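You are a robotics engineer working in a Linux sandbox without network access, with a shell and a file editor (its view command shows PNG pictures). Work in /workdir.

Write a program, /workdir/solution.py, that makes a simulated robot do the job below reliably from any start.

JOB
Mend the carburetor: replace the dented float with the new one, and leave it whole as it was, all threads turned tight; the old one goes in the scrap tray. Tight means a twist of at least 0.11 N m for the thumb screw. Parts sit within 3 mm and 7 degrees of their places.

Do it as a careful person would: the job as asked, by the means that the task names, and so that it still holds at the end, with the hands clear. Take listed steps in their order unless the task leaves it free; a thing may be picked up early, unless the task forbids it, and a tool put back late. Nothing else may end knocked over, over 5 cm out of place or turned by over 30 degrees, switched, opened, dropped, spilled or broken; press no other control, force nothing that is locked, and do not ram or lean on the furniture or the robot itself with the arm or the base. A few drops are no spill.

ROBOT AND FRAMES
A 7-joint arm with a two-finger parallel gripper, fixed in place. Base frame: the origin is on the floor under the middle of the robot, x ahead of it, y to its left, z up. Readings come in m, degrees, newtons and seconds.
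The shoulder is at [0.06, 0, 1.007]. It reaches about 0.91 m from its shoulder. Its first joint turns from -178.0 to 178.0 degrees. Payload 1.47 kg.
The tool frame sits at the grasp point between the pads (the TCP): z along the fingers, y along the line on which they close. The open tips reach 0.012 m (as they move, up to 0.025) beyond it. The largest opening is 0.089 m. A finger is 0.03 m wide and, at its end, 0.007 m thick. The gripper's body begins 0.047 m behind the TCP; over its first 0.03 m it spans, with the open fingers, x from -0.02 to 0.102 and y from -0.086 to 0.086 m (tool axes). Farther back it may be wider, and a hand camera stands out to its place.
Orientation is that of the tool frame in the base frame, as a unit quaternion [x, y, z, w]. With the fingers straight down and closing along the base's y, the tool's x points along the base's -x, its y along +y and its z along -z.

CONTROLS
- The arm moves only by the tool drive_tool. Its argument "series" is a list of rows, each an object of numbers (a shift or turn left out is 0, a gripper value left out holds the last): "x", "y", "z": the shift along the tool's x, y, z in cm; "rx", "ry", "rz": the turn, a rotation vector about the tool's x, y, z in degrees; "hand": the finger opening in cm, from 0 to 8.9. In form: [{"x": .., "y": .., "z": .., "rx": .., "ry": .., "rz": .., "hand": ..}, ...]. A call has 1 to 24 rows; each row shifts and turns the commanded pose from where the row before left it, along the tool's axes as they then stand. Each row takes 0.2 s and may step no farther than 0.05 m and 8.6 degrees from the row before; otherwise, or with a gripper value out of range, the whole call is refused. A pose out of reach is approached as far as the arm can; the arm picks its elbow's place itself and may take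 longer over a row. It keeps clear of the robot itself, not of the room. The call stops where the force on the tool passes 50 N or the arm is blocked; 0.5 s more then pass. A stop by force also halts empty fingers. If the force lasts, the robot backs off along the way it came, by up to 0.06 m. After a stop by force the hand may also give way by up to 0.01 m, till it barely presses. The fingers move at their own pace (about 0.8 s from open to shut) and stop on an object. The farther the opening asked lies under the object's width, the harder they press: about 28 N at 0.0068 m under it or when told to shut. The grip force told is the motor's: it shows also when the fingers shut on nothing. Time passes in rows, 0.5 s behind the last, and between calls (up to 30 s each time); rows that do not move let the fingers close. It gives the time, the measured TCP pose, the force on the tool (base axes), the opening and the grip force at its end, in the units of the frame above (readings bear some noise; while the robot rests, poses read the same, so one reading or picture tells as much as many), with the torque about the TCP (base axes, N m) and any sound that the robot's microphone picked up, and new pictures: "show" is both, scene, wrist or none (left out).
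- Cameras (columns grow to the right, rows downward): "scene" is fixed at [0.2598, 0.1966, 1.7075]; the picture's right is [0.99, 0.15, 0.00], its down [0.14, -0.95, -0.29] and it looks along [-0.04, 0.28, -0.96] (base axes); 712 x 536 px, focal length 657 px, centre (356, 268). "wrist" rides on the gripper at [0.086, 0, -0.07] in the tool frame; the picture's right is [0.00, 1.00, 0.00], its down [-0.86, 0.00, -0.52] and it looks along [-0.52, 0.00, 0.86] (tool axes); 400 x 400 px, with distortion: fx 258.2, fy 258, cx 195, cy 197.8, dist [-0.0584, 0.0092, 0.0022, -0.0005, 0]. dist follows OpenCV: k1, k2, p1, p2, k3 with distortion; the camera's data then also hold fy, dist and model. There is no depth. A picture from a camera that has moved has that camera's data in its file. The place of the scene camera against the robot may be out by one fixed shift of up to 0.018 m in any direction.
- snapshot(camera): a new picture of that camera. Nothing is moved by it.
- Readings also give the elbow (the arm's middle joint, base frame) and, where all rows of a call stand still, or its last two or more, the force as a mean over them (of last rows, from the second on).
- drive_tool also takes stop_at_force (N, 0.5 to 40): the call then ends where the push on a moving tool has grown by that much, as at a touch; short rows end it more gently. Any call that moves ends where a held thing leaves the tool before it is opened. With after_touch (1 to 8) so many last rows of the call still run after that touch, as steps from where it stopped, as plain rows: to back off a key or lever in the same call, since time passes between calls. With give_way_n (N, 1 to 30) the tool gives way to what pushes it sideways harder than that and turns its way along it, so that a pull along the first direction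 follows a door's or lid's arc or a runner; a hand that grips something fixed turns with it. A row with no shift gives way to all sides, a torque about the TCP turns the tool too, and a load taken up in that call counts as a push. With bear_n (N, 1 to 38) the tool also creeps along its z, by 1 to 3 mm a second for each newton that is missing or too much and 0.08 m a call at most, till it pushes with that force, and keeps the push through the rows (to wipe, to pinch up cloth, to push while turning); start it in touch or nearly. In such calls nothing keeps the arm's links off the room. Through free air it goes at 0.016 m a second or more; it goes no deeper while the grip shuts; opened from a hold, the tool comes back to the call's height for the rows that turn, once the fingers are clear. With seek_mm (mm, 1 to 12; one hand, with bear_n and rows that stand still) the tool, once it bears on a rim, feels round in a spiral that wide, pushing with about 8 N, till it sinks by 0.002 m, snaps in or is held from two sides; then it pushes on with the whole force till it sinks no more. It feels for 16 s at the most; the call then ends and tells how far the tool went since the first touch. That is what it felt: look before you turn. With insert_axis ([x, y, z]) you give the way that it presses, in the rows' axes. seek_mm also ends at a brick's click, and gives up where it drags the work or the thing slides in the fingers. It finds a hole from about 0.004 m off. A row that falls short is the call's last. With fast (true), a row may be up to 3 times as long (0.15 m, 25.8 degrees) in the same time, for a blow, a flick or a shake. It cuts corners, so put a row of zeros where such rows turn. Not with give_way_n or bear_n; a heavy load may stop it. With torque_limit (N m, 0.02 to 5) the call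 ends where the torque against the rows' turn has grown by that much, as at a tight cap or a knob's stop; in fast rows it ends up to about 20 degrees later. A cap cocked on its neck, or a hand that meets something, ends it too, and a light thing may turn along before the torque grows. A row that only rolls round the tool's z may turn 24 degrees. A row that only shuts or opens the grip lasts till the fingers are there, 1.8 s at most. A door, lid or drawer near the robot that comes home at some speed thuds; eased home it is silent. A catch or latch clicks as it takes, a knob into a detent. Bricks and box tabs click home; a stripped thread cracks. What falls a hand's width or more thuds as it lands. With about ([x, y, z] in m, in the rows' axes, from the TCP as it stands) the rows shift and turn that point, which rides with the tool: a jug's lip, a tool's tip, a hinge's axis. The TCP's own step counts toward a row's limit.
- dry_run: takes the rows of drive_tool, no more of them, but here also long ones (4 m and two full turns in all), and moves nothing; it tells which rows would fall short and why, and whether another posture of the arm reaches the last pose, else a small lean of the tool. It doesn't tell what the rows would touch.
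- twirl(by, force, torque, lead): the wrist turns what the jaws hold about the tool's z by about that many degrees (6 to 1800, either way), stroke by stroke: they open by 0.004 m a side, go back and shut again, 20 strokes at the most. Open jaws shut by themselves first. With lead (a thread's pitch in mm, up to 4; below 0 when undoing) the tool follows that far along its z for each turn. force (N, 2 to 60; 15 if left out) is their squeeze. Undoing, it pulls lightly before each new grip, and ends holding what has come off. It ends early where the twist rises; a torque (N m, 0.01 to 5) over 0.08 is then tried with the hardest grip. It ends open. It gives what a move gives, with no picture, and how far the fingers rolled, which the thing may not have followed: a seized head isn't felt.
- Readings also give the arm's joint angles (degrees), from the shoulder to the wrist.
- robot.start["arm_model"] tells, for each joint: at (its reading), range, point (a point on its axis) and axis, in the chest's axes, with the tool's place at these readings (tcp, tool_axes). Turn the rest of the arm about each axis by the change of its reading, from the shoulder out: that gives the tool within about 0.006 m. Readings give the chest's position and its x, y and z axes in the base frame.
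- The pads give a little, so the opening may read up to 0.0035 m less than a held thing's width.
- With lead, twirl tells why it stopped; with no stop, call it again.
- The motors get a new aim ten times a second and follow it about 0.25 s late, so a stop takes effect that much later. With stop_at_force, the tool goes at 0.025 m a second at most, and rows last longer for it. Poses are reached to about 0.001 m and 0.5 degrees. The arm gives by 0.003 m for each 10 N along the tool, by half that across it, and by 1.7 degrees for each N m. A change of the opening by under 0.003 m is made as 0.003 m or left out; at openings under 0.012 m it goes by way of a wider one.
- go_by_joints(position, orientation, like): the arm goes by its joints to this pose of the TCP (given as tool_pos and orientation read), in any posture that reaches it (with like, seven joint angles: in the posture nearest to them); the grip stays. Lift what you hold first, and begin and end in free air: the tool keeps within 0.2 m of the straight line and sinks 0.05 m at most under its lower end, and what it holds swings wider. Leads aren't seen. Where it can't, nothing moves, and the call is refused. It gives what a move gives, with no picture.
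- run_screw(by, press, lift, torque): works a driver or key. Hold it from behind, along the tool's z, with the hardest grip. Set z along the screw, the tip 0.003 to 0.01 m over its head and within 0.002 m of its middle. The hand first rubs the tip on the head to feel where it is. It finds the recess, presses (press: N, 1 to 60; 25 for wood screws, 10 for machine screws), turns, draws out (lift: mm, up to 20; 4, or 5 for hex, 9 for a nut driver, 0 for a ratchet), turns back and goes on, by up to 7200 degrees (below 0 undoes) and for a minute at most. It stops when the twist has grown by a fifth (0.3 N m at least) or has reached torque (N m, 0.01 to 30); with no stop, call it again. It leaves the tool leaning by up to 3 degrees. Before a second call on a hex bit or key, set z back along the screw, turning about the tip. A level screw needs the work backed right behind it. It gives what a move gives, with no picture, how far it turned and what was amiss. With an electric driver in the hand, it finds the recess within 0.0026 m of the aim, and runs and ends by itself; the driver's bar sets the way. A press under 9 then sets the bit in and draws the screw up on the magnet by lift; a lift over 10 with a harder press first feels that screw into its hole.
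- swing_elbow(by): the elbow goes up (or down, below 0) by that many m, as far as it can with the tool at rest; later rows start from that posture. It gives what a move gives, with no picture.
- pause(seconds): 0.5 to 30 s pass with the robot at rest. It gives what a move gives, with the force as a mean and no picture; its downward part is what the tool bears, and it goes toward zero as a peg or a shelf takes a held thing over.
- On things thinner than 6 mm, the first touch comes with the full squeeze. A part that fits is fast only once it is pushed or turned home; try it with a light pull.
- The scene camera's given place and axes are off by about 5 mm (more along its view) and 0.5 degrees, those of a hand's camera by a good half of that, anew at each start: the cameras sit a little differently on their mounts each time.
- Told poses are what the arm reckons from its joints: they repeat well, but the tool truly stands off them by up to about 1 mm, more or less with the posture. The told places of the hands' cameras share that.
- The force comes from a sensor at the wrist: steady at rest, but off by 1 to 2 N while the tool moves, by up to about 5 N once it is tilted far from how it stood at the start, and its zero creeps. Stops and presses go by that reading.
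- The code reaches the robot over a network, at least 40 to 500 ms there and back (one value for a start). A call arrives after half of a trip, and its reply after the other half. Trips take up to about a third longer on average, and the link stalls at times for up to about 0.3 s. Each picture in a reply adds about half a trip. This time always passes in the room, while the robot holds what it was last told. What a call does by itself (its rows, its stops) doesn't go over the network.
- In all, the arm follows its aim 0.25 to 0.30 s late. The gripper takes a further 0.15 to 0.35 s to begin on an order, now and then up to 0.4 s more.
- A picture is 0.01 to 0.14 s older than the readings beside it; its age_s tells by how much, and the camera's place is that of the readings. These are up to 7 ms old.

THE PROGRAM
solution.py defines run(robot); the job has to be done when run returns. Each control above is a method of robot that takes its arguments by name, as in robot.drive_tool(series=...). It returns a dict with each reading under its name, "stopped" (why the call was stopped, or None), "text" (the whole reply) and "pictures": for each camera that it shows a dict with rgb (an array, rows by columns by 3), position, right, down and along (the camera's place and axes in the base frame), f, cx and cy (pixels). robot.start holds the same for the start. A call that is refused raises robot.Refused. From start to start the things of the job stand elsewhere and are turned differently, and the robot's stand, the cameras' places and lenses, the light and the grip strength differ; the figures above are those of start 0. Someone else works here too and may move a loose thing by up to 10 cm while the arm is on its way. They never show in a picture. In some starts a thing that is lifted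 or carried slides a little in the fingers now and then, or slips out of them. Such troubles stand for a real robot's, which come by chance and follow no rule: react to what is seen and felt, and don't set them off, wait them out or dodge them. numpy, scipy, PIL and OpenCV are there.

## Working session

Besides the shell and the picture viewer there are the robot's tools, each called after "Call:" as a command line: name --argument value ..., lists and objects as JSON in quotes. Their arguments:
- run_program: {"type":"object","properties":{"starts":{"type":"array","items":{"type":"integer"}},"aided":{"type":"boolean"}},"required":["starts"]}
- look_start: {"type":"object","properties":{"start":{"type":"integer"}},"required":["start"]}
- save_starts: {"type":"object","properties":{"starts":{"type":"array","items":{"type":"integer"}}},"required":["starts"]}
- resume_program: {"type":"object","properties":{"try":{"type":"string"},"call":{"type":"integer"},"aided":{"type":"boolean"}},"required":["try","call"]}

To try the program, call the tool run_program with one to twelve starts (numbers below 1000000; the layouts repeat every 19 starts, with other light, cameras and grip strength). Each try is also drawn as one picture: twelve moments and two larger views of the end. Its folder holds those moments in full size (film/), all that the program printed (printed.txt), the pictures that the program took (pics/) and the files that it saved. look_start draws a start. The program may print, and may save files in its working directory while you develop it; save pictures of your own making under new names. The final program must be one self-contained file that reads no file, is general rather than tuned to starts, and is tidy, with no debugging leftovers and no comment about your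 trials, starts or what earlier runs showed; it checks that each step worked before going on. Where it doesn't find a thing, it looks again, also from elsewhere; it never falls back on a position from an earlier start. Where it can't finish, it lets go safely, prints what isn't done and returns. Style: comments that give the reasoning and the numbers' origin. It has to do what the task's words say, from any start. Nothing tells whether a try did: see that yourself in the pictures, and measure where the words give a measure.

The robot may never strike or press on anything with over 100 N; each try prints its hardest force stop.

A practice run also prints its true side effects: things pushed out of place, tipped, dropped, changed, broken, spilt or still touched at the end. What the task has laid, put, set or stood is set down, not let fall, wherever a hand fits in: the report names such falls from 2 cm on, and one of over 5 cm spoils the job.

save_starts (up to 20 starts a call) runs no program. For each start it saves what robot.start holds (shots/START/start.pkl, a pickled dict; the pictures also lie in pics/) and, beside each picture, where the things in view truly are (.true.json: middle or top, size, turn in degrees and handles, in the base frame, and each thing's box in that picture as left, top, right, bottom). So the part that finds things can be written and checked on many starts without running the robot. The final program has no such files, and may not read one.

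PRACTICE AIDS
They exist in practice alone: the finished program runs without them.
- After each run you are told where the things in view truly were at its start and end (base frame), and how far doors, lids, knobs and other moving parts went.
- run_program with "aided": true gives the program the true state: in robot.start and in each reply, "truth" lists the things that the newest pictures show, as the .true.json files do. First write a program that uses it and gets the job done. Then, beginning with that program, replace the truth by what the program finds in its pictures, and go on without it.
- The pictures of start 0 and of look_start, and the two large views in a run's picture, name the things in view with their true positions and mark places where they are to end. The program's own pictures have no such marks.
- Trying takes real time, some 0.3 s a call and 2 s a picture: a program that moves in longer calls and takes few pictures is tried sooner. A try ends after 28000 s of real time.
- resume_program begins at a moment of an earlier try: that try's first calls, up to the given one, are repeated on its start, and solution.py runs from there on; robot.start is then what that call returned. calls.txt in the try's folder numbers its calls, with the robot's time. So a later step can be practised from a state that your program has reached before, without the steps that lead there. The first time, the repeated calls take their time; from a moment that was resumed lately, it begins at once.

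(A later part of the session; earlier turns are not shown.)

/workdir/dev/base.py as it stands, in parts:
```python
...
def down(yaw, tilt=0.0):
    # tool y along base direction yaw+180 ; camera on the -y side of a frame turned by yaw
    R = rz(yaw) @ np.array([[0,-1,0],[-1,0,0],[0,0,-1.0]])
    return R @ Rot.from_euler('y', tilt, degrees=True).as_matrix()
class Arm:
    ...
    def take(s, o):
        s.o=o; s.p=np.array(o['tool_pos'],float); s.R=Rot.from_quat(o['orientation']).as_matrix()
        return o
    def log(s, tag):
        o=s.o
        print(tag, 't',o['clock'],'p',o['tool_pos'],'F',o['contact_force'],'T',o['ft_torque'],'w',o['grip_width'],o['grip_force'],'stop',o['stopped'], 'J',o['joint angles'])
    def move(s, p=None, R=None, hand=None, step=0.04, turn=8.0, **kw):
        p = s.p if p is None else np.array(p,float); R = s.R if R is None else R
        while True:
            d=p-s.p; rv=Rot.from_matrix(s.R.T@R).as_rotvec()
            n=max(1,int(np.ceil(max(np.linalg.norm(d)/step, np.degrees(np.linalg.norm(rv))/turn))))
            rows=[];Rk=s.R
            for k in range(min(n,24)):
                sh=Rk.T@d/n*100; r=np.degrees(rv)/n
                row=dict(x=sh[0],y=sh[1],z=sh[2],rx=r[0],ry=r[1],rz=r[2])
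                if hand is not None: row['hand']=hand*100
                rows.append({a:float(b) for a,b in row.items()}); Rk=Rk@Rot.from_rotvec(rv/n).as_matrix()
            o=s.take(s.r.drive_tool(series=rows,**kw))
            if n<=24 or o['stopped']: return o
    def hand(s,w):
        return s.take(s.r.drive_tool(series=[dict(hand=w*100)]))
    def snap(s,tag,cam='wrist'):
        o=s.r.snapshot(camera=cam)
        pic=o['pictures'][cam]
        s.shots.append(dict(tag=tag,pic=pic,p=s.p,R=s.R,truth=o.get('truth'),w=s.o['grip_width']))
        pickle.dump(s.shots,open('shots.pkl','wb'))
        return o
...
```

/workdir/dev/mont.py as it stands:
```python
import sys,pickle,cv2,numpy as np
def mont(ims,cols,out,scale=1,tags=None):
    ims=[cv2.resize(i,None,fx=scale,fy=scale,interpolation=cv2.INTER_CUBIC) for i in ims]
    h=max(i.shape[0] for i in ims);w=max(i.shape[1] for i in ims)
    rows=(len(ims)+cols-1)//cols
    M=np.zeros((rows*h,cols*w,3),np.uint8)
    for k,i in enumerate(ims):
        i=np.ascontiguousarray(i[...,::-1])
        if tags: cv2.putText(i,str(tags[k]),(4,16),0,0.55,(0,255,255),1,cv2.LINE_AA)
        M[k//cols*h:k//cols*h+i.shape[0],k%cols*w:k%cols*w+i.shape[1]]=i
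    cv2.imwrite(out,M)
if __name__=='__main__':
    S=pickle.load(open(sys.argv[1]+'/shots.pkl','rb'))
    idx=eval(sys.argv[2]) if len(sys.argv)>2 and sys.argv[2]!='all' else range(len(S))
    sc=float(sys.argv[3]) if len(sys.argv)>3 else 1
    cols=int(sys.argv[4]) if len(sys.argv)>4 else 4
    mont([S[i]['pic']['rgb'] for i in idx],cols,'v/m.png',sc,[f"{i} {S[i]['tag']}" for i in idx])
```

View /workdir/v/m.png

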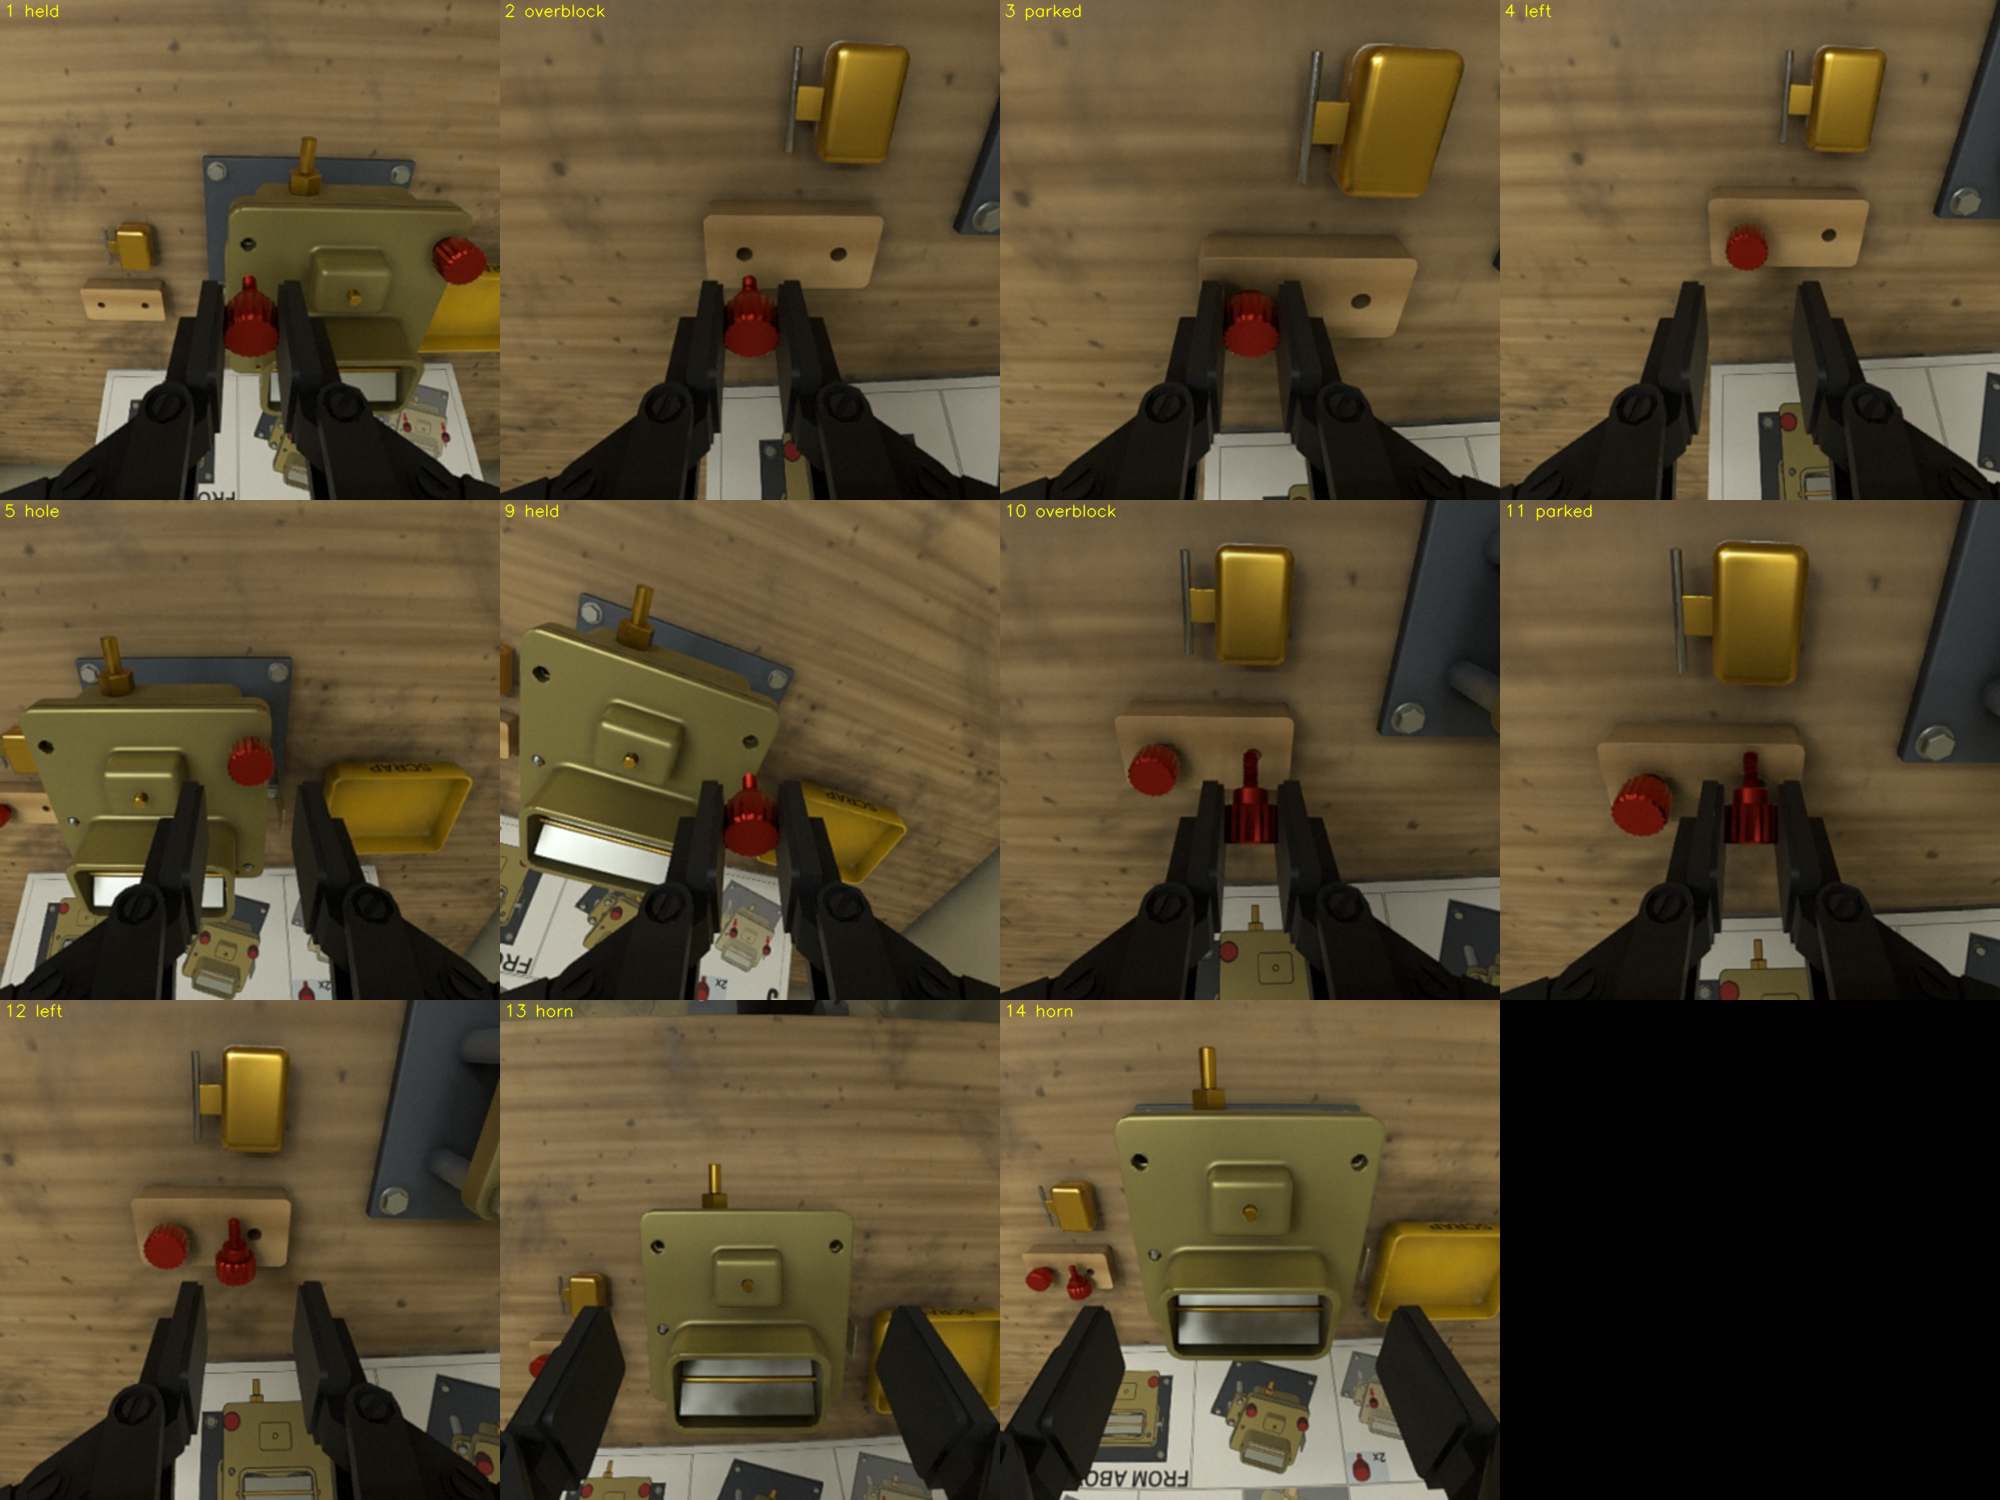

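```bash
cd /workdir; cat > dev/geo.py <<'EOF'
import numpy as np, cv2, pickle
from scipy.spatial.transform import Rotation as Rot
def rz(d): return Rot.from_euler('z', d, degrees=True).as_matrix()
def project(pic,P):
    P=np.asarray(P,float); d=P-pic['position']
    z=d@pic['along']; x=d@pic['right']/z; y=d@pic['down']/z
    if 'dist' in pic:
        k1,k2,p1,p2,k3=pic['dist']; r2=x*x+y*y; g=1+r2*(k1+r2*(k2+r2*k3))
        x,y=x*g+2*p1*x*y+p2*(r2+2*x*x), y*g+p1*(r2+2*y*y)+2*p2*x*y
    return np.stack([pic['cx']+pic['f']*x, pic['cy']+pic.get('fy',pic['f'])*y],-1)
def ortho(pic,O,yaw,z,x0,x1,y0,y1,res=0.0002,grid=0.01):
    xs=np.arange(x0,x1,res); ys=np.arange(y1,y0,-res)
    X,Y=np.meshgrid(xs,ys); P=np.stack([X,Y,np.full_like(X,z)],-1)@rz(yaw).T+np.array([O[0],O[1],0])
    uv=project(pic,P).astype(np.float32)
    im=cv2.remap(pic['rgb'],uv[...,0],uv[...,1],cv2.INTER_CUBIC)
    im=np.clip(255*(im/255.)**0.75,0,255).astype(np.uint8)
    if grid:
        for gx in np.arange(np.ceil(x0/grid),x1/grid):
            for gy in np.arange(np.ceil(y0/grid),y1/grid):
                c=(int(round((gx*grid-x0)/res)),int(round((y1-gy*grid)/res)))
                cv2.drawMarker(im,c,(0,255,255),cv2.MARKER_CROSS,4 if (gx%5 or gy%5) else 12,1)
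            cv2.putText(im,'%d'%round(gx*grid*1000),(int((gx*grid-x0)/res)-8,im.shape[0]-4),0,0.35,(255,255,255),1)
        for gy in np.arange(np.ceil(y0/grid),y1/grid):
            cv2.putText(im,'%d'%round(gy*grid*1000),(2,int((y1-gy*grid)/res)+4),0,0.35,(255,255,255),1)
    return im
def shots(run): return pickle.load(open(f'runs/{run}/shots.pkl','rb'))
EOF
python3 -c "
import sys; sys.path.insert(0,'dev')
from geo import *; from mont import mont
S=shots('004_start1'); O=(0.466,-0.07)
mont([ortho(S[i]['pic'],O,-90,z,-.07,.07,-.07,.07,0.00022) for i,z in ((13,.841),(13,.873),(14,.841),(14,.873),(13,.856),(14,.856))],3,'v/m.png',1,['13 841','13 873','14 841','14 873','13 856','14 856'])
"
```

```text
(no output)
```

View /workdir/v/m.png

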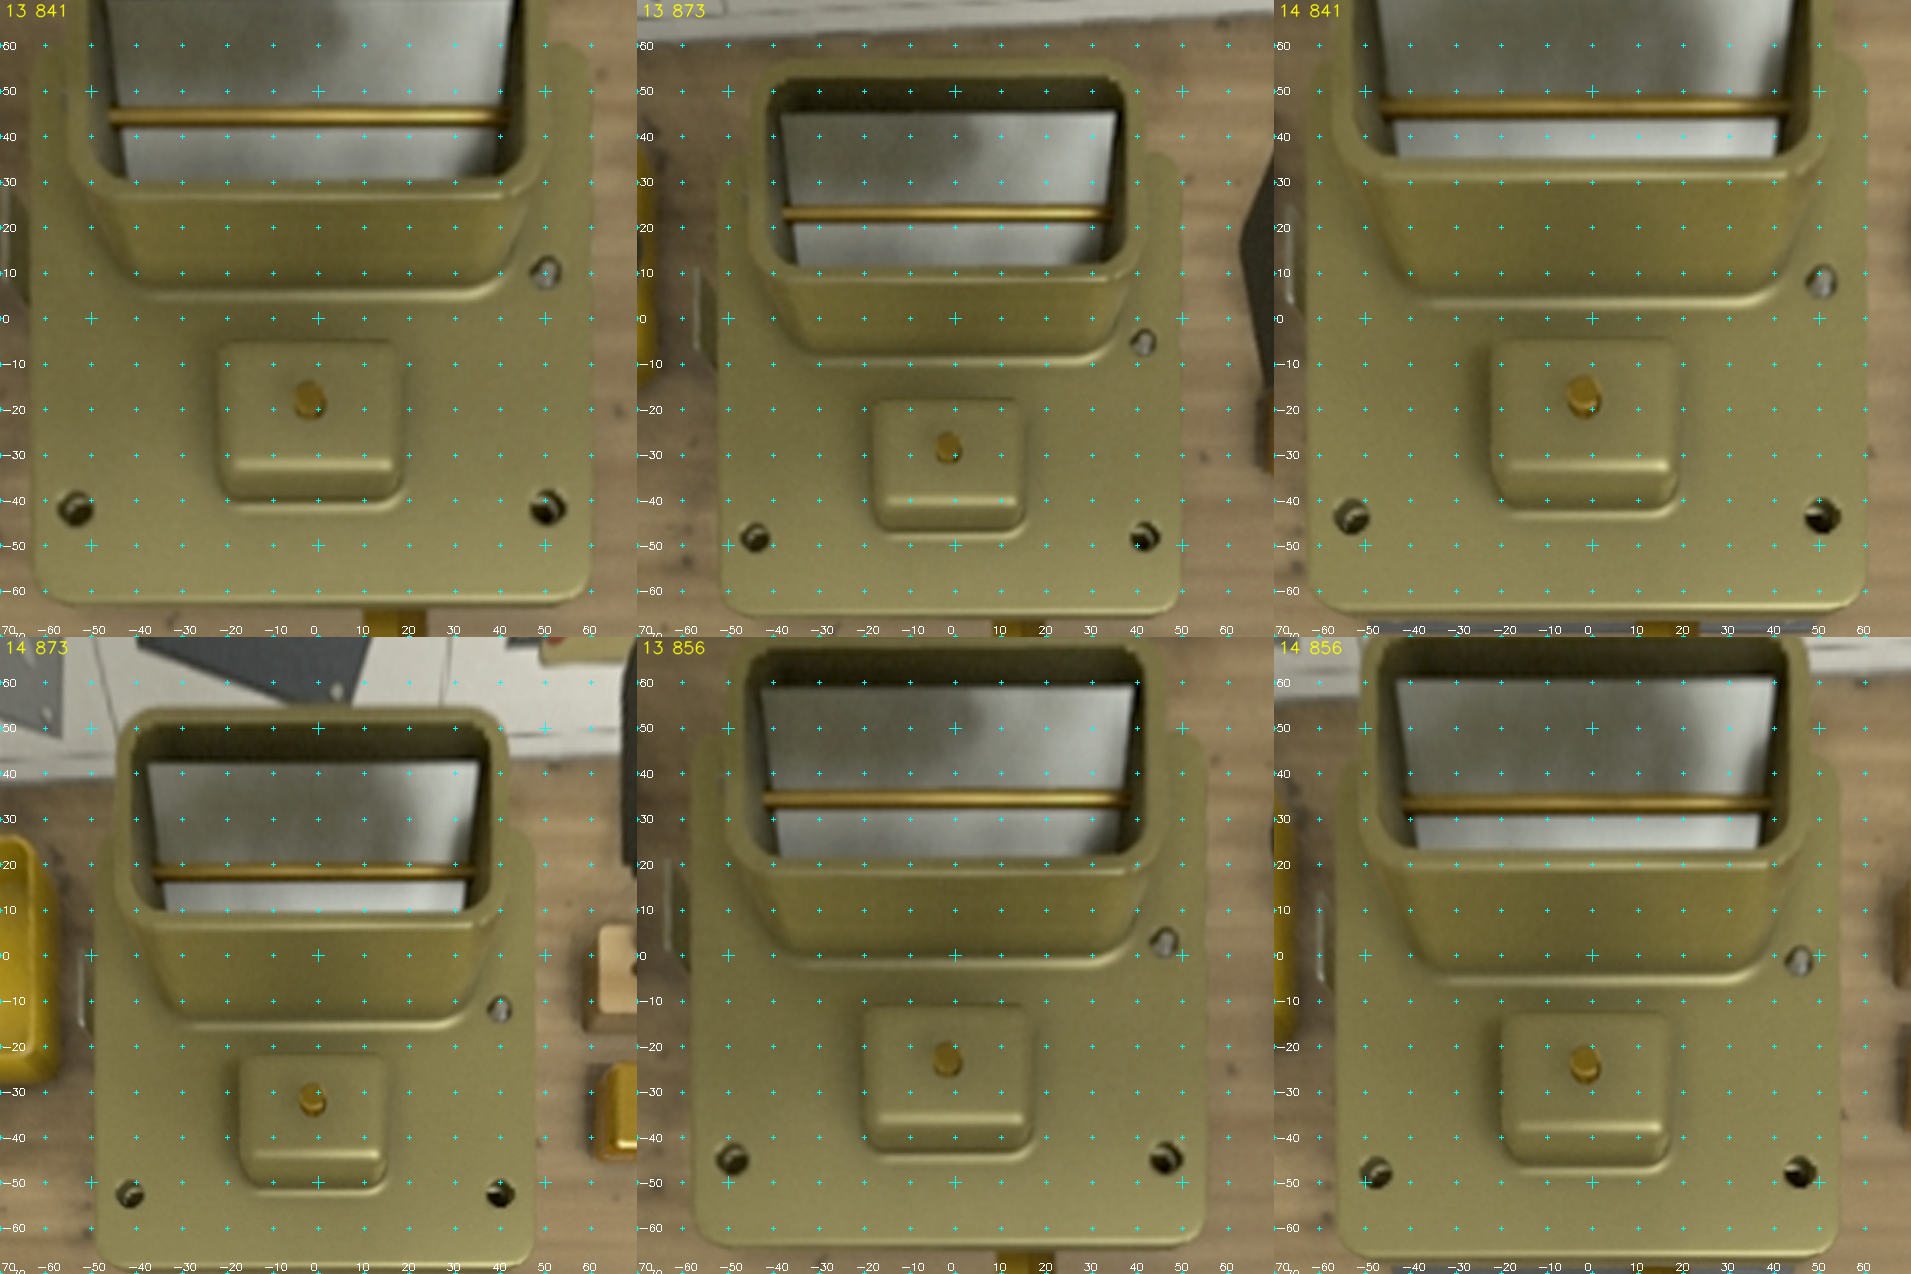

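```bash
cd /workdir; cat >> dev/base.py <<'EOF'
def short(o):
    return ' | '.join(l for l in o['text'].split('\n') if not l.startswith(('chest','elbow','joint angles')))
def tr(o,*names):
    t=o['truth']; t = t['things'] if isinstance(t,dict) else t
    print([(x['name'],x.get('centre'),x.get('size'),x.get('yaw'),x.get('tilt')) for x in t if 'lead' not in x['name'] and (not names or x['name'] in names)])
EOF
cat dev/base.py > solution.py; cat >> solution.py <<'EOF'
def run(robot):
    a=Arm(robot)
    yaw=-90; O=np.array([0.466,-0.07,0.0])
    W=lambda x,y,z: O+rz(yaw)@np.array([x,y,z])
    x=0.15
    a.move(a.p+[0,0,0.025])
    a.move(W(x,0.094,0.935),down(yaw)); a.move(W(x,0.094,0.80)); a.snap('overblock')
    a.move(W(x,0.094,0.786))
    a.move(W(x,0.094,0.76),step=0.0015,stop_at_force=3); a.log('park')
    a.hand(0.032); a.move(W(x,0.094,0.82)); o=a.snap('left'); tr(o,'thumb screw','screw block')
    a.move(W(x,0.094,0.94))
    a.move(W(0,0.031,0.94),down(yaw+90),hand=0.065); a.log('over'); a.snap('overhorn')
    a.move(W(0,0.031,0.875))
    a.move(W(0,0.031,0.868),step=0.0015,stop_at_force=3); a.log('down'); a.snap('down')
    a.take(robot.pause(seconds=1)); print(short(a.o))
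    a.hand(0.0); a.log('grip'); a.snap('grip')
    a.move(a.p+[0,0,0.02],step=0.004); a.take(robot.pause(seconds=1)); print(short(a.o)); tr(a.snap('lifted'))
    a.move(a.p+[0,0,0.03]); a.snap('lifted')
    a.move(W(-0.17,-0.04,0.92)); a.snap('carry')
    a.move(W(-0.17,-0.04,0.775)); a.snap('carry')
    a.move(W(-0.17,-0.04,0.74),step=0.0015,stop_at_force=4); a.log('set'); 
    a.hand(0.065); a.move(a.p+[0,0,0.08]); tr(a.snap('lidbench'),'air horn')
    a.move(W(-0.17,-0.04,0.93))
    a.move(W(0,-0.02,0.90),down(yaw,20),hand=0.089); tr(a.snap('open'))
    a.move(W(0,0.02,0.88),down(yaw)); a.snap('open')
    a.move(W(0,-0.02,0.87),down(yaw)); a.snap('open')
    a.move(W(0,-0.02,0.87),down(yaw+90)); a.snap('open')
    a.move(W(-0.04,-0.02,0.87),down(yaw+90)); a.snap('open')
    a.move(W(0,-0.02,0.87),down(yaw+180)); a.snap('open');a.log('180')
    a.move(W(0,-0.06,0.87),down(yaw+180)); a.snap('open')
    a.move(W(0,-0.02,0.90),down(yaw+90))
    a.move(W(0,-0.02,0.90),down(yaw))
EOF
```

```text
(no output)
```

Call:
resume_program --try "runs/004_start1" --call 86 --aided true

```text
start 1: the program ran to its end; ended at 517 s after 48 calls; force stops 0; side effects: none; picture: runs/005_start1/film.png
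truly, at the start (base frame, m): new float middle [0.496, -0.225, 0.73], turned 178.0 degrees; air horn middle [0.466, -0.07, 0.854], turned -90.0 degrees; thumb screw middle [0.426, -0.02, 0.843], turned -90.0 degrees; thumb screw middle [0.426, -0.12, 0.843], turned -90.0 degrees; scrap top [0.563, 0.122, 0.724], turned -90.0 degrees; screw block middle [0.56, -0.24, 0.729], turned -90.0 degrees; scrap tray middle [0.563, 0.122, 0.734], turned -90.0 degrees; leaflet middle [0.765, -0.072, 0.853], turned -87.0 degrees
truly, at the end (base frame, m): new float middle [0.496, -0.225, 0.73], turned 178.0 degrees; air horn middle [0.417, -0.053, 0.859], turned -74.0 degrees; thumb screw middle [0.559, -0.217, 0.74], turned -93.0 degrees; thumb screw middle [0.56, -0.261, 0.74], turned 88.0 degrees; scrap top [0.563, 0.122, 0.724], turned -90.0 degrees; screw block middle [0.56, -0.24, 0.729], turned -90.0 degrees; scrap tray middle [0.563, 0.122, 0.734], turned -90.0 degrees; leaflet middle [0.765, -0.072, 0.853], turned -87.0 degrees; coil lead middle [0.492, -0.474, 0.816]; lead boot middle [0.368, -0.445, 0.729], turned -91.0 degrees
.0825, 0.8839] F [3.3, -5.5, 4.7] T [0.41, -0.01, 0.12] w 0.0676 8.4 stop stopped in row 3: the force on the tool changed by as much as was asked; the commanded pose now lies on the row's line, as far along as the tool got J [99.1, -96.9, -67.8, 123.0, -85.2, 111.7, -157.8]
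clock: 487.0 | tool_pos: [0.5028, -0.0811, 0.884] | orientation: [-0.165, 0.986, -0.011, 0.012] | contact_force: [3.5, -6.2, 5.1] | mean force: [2.82, -6.53, 5.14] | ft_torque: [0.71, 0.06, 0.14] | grip_width: 0.0696 | grip_force: 11.5
grip t 488.0 p [0.5033, -0.0851, 0.8883] F [3.6, -10.8, 10.8] T [0.54, 0.03, 0.53] w 0.06 22.3 stop None J [98.9, -96.7, -67.3, 122.5, -84.8, 111.6, -158.8]
clock: 491.4 | tool_pos: [0.505, -0.0974, 0.9057] | orientation: [-0.152, 0.988, -0.03, 0.018] | contact_force: [-0.2, -20.7, 9.5] | mean force: [0.32, -19.88, 9.11] | ft_torque: [-0.28, 0.0, 0.06] | grip_width: 0.0232 | grip_force: 28.0
[('new float', [0.496, -0.225, 0.73], [0.042, 0.041, 0.021], 178.0, 0), ('air horn', [0.466, -0.067, 0.862], [0.12, 0.12, 0.038], -90.0, 8), ('thumb screw', [0.559, -0.217, 0.74], [0.02, 0.02, 0.033], -93.0, 0), ('thumb screw', [0.56, -0.261, 0.74], [0.02, 0.02, 0.033], 88.0, 0), ('scrap', None, [0.124, 0.094], -90.0, None), ('screw block', [0.56, -0.24, 0.729], [0.08, 0.04, 0.018], -90.0, 0), ('leaflet', [0.765, -0.072, 0.853], [0.42, 0.193, 0.265], -87.0, 0), ('scrap tray', [0.563, 0.122, 0.734], [0.13, 0.1, 0.028], -90.0, 0)]
set t 501.4 p [0.4266, 0.101, 0.7448] F [0.0, -0.3, 1.2] T [0.04, 0.04, 0.0] w 0.0 20.4 stop stopped in row 23: the force on the tool changed by as much as was asked; the commanded pose now lies on the row's line, as far along as the tool got J [109.2, -94.3, -91.5, 141.4, -96.6, 93.7, -128.0]
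[('air horn', [0.454, -0.053, 0.861], [0.12, 0.12, 0.038], -67.0, 6)]
[('new float', [0.496, -0.225, 0.73], [0.042, 0.041, 0.021], 178.0, 0), ('air horn', [0.454, -0.053, 0.861], [0.12, 0.12, 0.038], -67.0, 6), ('thumb screw', [0.559, -0.217, 0.74], [0.02, 0.02, 0.033], -93.0, 0), ('thumb screw', [0.56, -0.261, 0.74], [0.02, 0.02, 0.033], 88.0, 0), ('scrap', None, [0.124, 0.094], -90.0, None), ('screw block', [0.56, -0.24, 0.729], [0.08, 0.04, 0.018], -90.0, 0), ('scrap tray', [0.563, 0.122, 0.734], [0.13, 0.1, 0.028], -90.0, 0), ('leaflet', [0.765, -0.072, 0.853], [0.42, 0.193, 0.265], -87.0, 0)]
180 t 513.1 p [0.4467, -0.0655, 0.8723] F [7.5, 7.3, 11.2] T [0.56, -0.02, -0.42] w 0.0876 0.1 stop None J [100.2, -115.6, -59.8, 133.2, -89.9, 128.3, -174.7]
```

```bash
cd /workdir; head -8 runs/005_start1/printed.txt | cut -c1-330; sed -n 86,100p runs/005_start1/calls.txt | tr '\n' ';'; python3 -c "
import pickle,numpy as np
d=pickle.load(open('shots/1/start.pkl','rb'));print(d['arm_model'])"
```

```text
park t 477.9 p [0.5599, -0.2194, 0.7805] F [-0.1, -0.8, 1.0] T [0.12, -0.02, 0.0] w 0.0199 28.3 stop stopped in row 7: the force on the tool changed by as much as was asked; the commanded pose now lies on the row's line, as far along as the tool got J [100.0, -59.7, -110.0, 105.4, -63.2, 65.3, -166.1]
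[('thumb screw', [0.559, -0.217, 0.74], [0.02, 0.02, 0.033], -93.0, 0), ('thumb screw', [0.56, -0.261, 0.74], [0.02, 0.02, 0.033], 88.0, 0), ('screw block', [0.56, -0.24, 0.729], [0.08, 0.04, 0.018], -90.0, 0)]
over t 482.7 p [0.5464, -0.1862, 0.94] F [0.0, -0.7, 0.3] T [0.08, 0.01, 0.0] w 0.0643 0.1 stop None J [105.3, -95.7, -58.5, 101.5, -89.8, 121.7, -175.3]
down t 485.3 p [0.5024, -0.0825, 0.8839] F [3.3, -5.5, 4.7] T [0.41, -0.01, 0.12] w 0.0676 8.4 stop stopped in row 3: the force on the tool changed by as much as was asked; the commanded pose now lies on the row's line, as far along as the tool got J [99.1, -96.9, -67.8, 123.0, -85.2, 111.7, -157.8]
clock: 487.0 | tool_pos: [0.5028, -0.0811, 0.884] | orientation: [-0.165, 0.986, -0.011, 0.012] | contact_force: [3.5, -6.2, 5.1] | mean force: [2.82, -6.53, 5.14] | ft_torque: [0.71, 0.06, 0.14] | grip_width: 0.0696 | grip_force: 11.5
grip t 488.0 p [0.5033, -0.0851, 0.8883] F [3.6, -10.8, 10.8] T [0.54, 0.03, 0.53] w 0.06 22.3 stop None J [98.9, -96.7, -67.3, 122.5, -84.8, 111.6, -158.8]
clock: 491.4 | tool_pos: [0.505, -0.0974, 0.9057] | orientation: [-0.152, 0.988, -0.03, 0.018] | contact_force: [-0.2, -20.7, 9.5] | mean force: [0.32, -19.88, 9.11] | ft_torque: [-0.28, 0.0, 0.06] | grip_width: 0.0232 | grip_force: 28.0
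[('new float', [0.496, -0.225, 0.73], [0.042, 0.041, 0.021], 178.0, 0), ('air horn', [0.466, -0.067, 0.862], [0.12, 0.12, 0.038], -90.0, 8), ('thumb screw', [0.559, -0.217, 0.74], [0.02, 0.02, 0.033], -93.0, 0), ('thumb screw', [0.56, -0.261, 0.74], [0.02, 0.02, 0.033], 88.0, 0), ('scrap', None, [0.124, 0.094], -90.0, None), ('s
86 470.6 s snapshot;87 471.5 s drive_tool;88 473.5 s drive_tool;89 475.1 s drive_tool;90 475.1 s snapshot;91 476.0 s drive_tool;92 477.9 s drive_tool;93 479.1 s drive_tool;94 479.9 s drive_tool;95 480.0 s snapshot;96 481.4 s drive_tool;97 482.7 s drive_tool;98 482.8 s snapshot;99 484.2 s drive_tool;100 485.3 s drive_tool;{'at': [62.57, -52.25, -47.06, 126.84, -35.48, 93.69, -153.37], 'range': [[-175.0, 175.0], [-116.0, 118.0], [-175.0, 175.0], [-3.0, 181.0], [-175.0, 175.0], [-95.0, 178.0], [-175.0, 175.0]], 'point': [[0.06, 0.0, 0.0], [0.06, 0.0, 0.0], [-0.0467, -0.2056, 0.1794], [-0.0025, -0.2039, 0.2077], [0.3196, -0.0928, 0.2926], [0.3196, -0.0928, 0.2926], [0.3875, -0.0588, 0.1955]], 'axis': [[0.0, 0.0, 1.0], [-0.8875, 0.4607, 0.0], [-0.3643, -0.7018, 0.6122], [-0.3981, 0.7116, 0.5789], [0.8922, 0.447, 0.064], [-0.4479, 0.8941, -0.0004], [-0.0002, -0.0005, -1.0]], 'slides': [False, False, False, False, False, False, False], 'tcp': [0.3875, -0.0589, 0.0457], 'tool_axes': [[-1.0, 0.0004, 0.0002], [0.0004, 1.0, -0.0005], [-0.0002, -0.0005, -1.0]]}
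```

View /workdir/runs/005_start1/film.png

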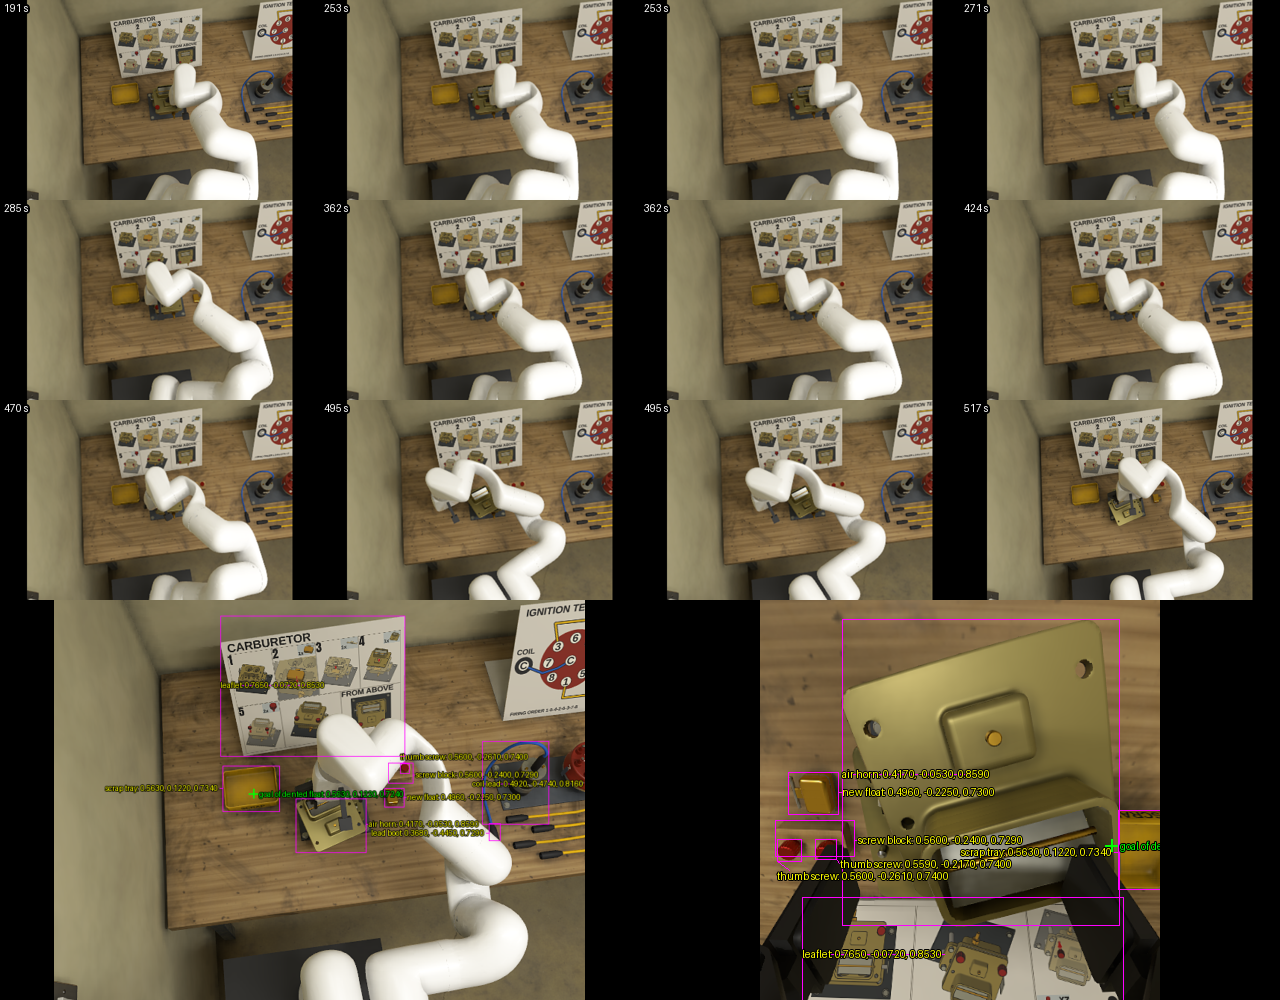

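```bash
cd /workdir; python3 - <<'EOF'
s=open('dev/base.py').read()
s=s.replace("            if n<=24 or o['stopped']: return o\n","""            if o['stopped'] and 'stop_at_force' not in kw: s.log('STOP'); raise RuntimeError(o['stopped'])
            if o['stopped']: return o
            if n<=24:
                if np.linalg.norm(s.p-p)>0.004 and 'bear_n' not in kw: s.log('SHORT'); print(o['text']); raise RuntimeError('short')
                return o
    def posture(s,p,R):
        az=np.degrees(np.arctan2(p[1],p[0]-0.06)); phi=np.degrees(np.arctan2(R[1,0],R[0,0]))
        like=[az,-10,0,90,0,95,(az-phi+180)%360-180]
        return s.take(s.r.go_by_joints(position=[float(v) for v in p],orientation=[float(v) for v in Rot.from_matrix(R).as_quat()],like=[float(v) for v in like]))
""")
open('dev/base.py','w').write(s)
EOF
cat dev/base.py > solution.py; cat >> solution.py <<'EOF'
def run(robot):
    a=Arm(robot)
    yaw=-90; O=np.array([0.466,-0.07,0.0])
    W=lambda x,y,z: O+rz(yaw)@np.array([x,y,z])
    a.move(W(0,0,1.03))
    a.posture(W(0,0,1.03),down(yaw+180)); a.log('posture'); a.snap('far')
    a.move(W(0,0.031,0.94),down(yaw+90),hand=0.065); a.log('over'); a.snap('overhorn')
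    a.move(W(0,0.031,0.88))
    a.move(W(0,0.031,0.868),step=0.0015,stop_at_force=3); a.log('down'); a.snap('down')
    a.take(robot.pause(seconds=1)); print(short(a.o))
    a.hand(0.0); a.log('grip'); a.snap('grip')
    a.move(a.p+[0,0,0.02],step=0.004); a.take(robot.pause(seconds=1)); print(short(a.o)); tr(a.snap('lifted'),'air horn')
    a.move(a.p+[0,0,0.03]); a.snap('lifted')
    a.move(W(-0.17,-0.04,0.92)); a.snap('carry')
    a.move(W(-0.17,-0.04,0.775)); a.snap('carry')
    a.move(W(-0.17,-0.04,0.74),step=0.0015,stop_at_force=4); a.log('set'); 
    a.hand(0.065); a.move(a.p+[0,0,0.08]); tr(a.snap('lidbench'),'air horn')
    a.move(W(-0.17,-0.04,0.93))
    a.move(W(0,-0.02,0.87),down(yaw+90),hand=0.089); tr(a.snap('open'))
    a.move(W(-0.05,-0.02,0.865),down(yaw+90)); a.snap('open')
    a.move(W(0,-0.02,0.87),down(yaw+180)); a.snap('open');a.log('180')
    a.move(W(0,-0.06,0.865),down(yaw+180)); a.snap('open')
    a.move(W(0,-0.10,0.865),down(yaw+180)); a.snap('open')
    a.move(W(0,-0.02,0.87),down(yaw+270)); a.snap('open');a.log('270')
    a.move(W(0.05,-0.02,0.865),down(yaw+270)); a.snap('open')
    a.move(W(0,-0.02,0.90),down(yaw+180))
EOF
```

```text
(no output)
```

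Call:
resume_program --try "runs/005_start1" --call 96 --aided true

```text
start 1: the program ran to its end; ended at 532 s after 40 calls; force stops 0; side effects: none; picture: runs/006_start1/film.png
truly, at the start (base frame, m): new float middle [0.496, -0.225, 0.73], turned 178.0 degrees; air horn middle [0.466, -0.07, 0.854], turned -90.0 degrees; thumb screw middle [0.426, -0.02, 0.843], turned -90.0 degrees; thumb screw middle [0.426, -0.12, 0.843], turned -90.0 degrees; scrap top [0.563, 0.122, 0.724], turned -90.0 degrees; screw block middle [0.56, -0.24, 0.729], turned -90.0 degrees; scrap tray middle [0.563, 0.122, 0.734], turned -90.0 degrees; leaflet middle [0.765, -0.072, 0.853], turned -87.0 degrees
truly, at the end (base frame, m): new float middle [0.496, -0.225, 0.73], turned 178.0 degrees; bowl baffle middle [0.442, -0.07, 0.84], turned -90.0 degrees; air horn middle [0.395, 0.101, 0.739], turned -90.0 degrees; thumb screw middle [0.559, -0.217, 0.74], turned -93.0 degrees; thumb screw middle [0.56, -0.261, 0.74], turned 88.0 degrees; dented float middle [0.439, -0.07, 0.816], turned -90.0 degrees; scrap top [0.563, 0.122, 0.724], turned -90.0 degrees; screw block middle [0.56, -0.24, 0.729], turned -90.0 degrees; scrap tray middle [0.563, 0.122, 0.734], turned -90.0 degrees; leaflet middle [0.765, -0.072, 0.853], turned -87.0 degrees; coil lead middle [0.492, -0.474, 0.816]; lead boot middle [0.368, -0.445, 0.729], turned -91.0 degrees
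94] F [0.1, 0.0, 0.7] T [0.0, 0.02, 0.0] w 0.0316 0.1 stop None J [-7.8, -12.7, -1.8, 120.0, -0.2, 72.9, -9.5]
over t 489.9 p [0.4975, -0.07, 0.9406] F [0.0, -0.3, 0.3] T [0.04, 0.01, 0.0] w 0.0648 0.2 stop None J [-13.2, -3.6, 4.1, 125.6, 0.0, 57.7, 81.0]
down t 493.5 p [0.4974, -0.0703, 0.8712] F [-0.5, 0.0, 1.1] T [0.0, 0.0, 0.0] w 0.0648 0.2 stop stopped in row 9: the force on the tool changed by as much as was asked; the commanded pose now lies on the row's line, as far along as the tool got J [-13.0, 2.3, 4.0, 131.3, -0.6, 46.1, 81.3]
clock: 495.1 | tool_pos: [0.4975, -0.0703, 0.8713] | orientation: [0.708, -0.706, 0.004, 0.0] | contact_force: [-0.2, -0.2, 0.6] | mean force: [-0.39, -0.3, 0.7] | ft_torque: [0.03, 0.0, 0.0] | grip_width: 0.0648 | grip_force: 0.1
grip t 497.1 p [0.4972, -0.0703, 0.8736] F [0.5, -0.5, 5.1] T [0.14, 0.6, 0.05] w 0.048 27.9 stop None J [-13.0, 2.1, 4.0, 131.2, -0.6, 46.5, 81.4]
clock: 500.6 | tool_pos: [0.4967, -0.0703, 0.8912] | orientation: [0.707, -0.707, 0.003, 0.001] | contact_force: [0.0, 0.0, -4.0] | mean force: [0.07, -0.24, -3.75] | ft_torque: [0.0, -0.1, -0.01] | grip_width: 0.048 | grip_force: 27.4
[('air horn', [0.466, -0.07, 0.871], [0.12, 0.12, 0.038], -90.0, 0)]
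set t 509.6 p [0.4261, 0.1004, 0.7587] F [-0.3, 0.1, -1.1] T [0.06, -0.23, 0.02] w 0.048 27.8 stop stopped in row 13: the force on the tool changed by as much as was asked; the commanded pose now lies on the row's line, as far along as the tool got J [-2.0, 9.1, 16.5, 147.9, -7.4, 23.5, 111.0]
[('air horn', [0.395, 0.101, 0.739], [0.12, 0.12, 0.038], -90.0, 0)]
[('new float', [0.496, -0.225, 0.73], [0.042, 0.041, 0.021], 178.0, 0), ('bowl baffle', [0.442, -0.07, 0.84], [0.093, 0.014, 0.021], -90.0, 0), ('air horn', [0.395, 0.101, 0.739], [0.12, 0.12, 0.038], -90.0, 0), ('thumb screw', [0.56, -0.261, 0.74], [0.02, 0.02, 0.033], 88.0, 0), ('dented float', [0.439, -0.07, 0.816], [0.042, 0.041, 0.021], -90.0, 0), ('scrap', None, [0.124, 0.094], -90.0, None), ('screw block', [0.56, -0.24, 0.729], [0.08, 0.04, 0.018], -90.0, 0), ('scrap tray', [0.563, 0.122, 0.734], [0.13, 0.1, 0.028], -90.0, 0), ('leaflet', [0.765, -0.072, 0.853], [0.42, 0.193, 0.265], -87.0, 0)]
180 t 521.4 p [0.446, -0.0692, 0.8717] F [-0.1, -0.5, 0.6] T [0.08, 0.0, 0.0] w 0.0883 0.0 stop None J [-6.8, -6.5, -3.3, 141.2, -0.7, 45.5, -9.6]
270 t 526.7 p [0.4468, -0.0701, 0.8703] F [0.2, -0.5, 0.3] T [0.07, 0.04, 0.0] w 0.0883 0.0 stop None J [5.2, -6.6, -15.5, 141.3, -2.1, 45.1, -98.4]
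```

```bash
cd /workdir; tail -3 runs/006_start1/calls.txt; python3 dev/mont.py runs/006_start1 "[2,3,5,7,8,9,10,11,12,13,14,15]" 1.25 4
```

```text
134 528.7 s drive_tool
135 528.7 s snapshot
136 531.9 s drive_tool
```

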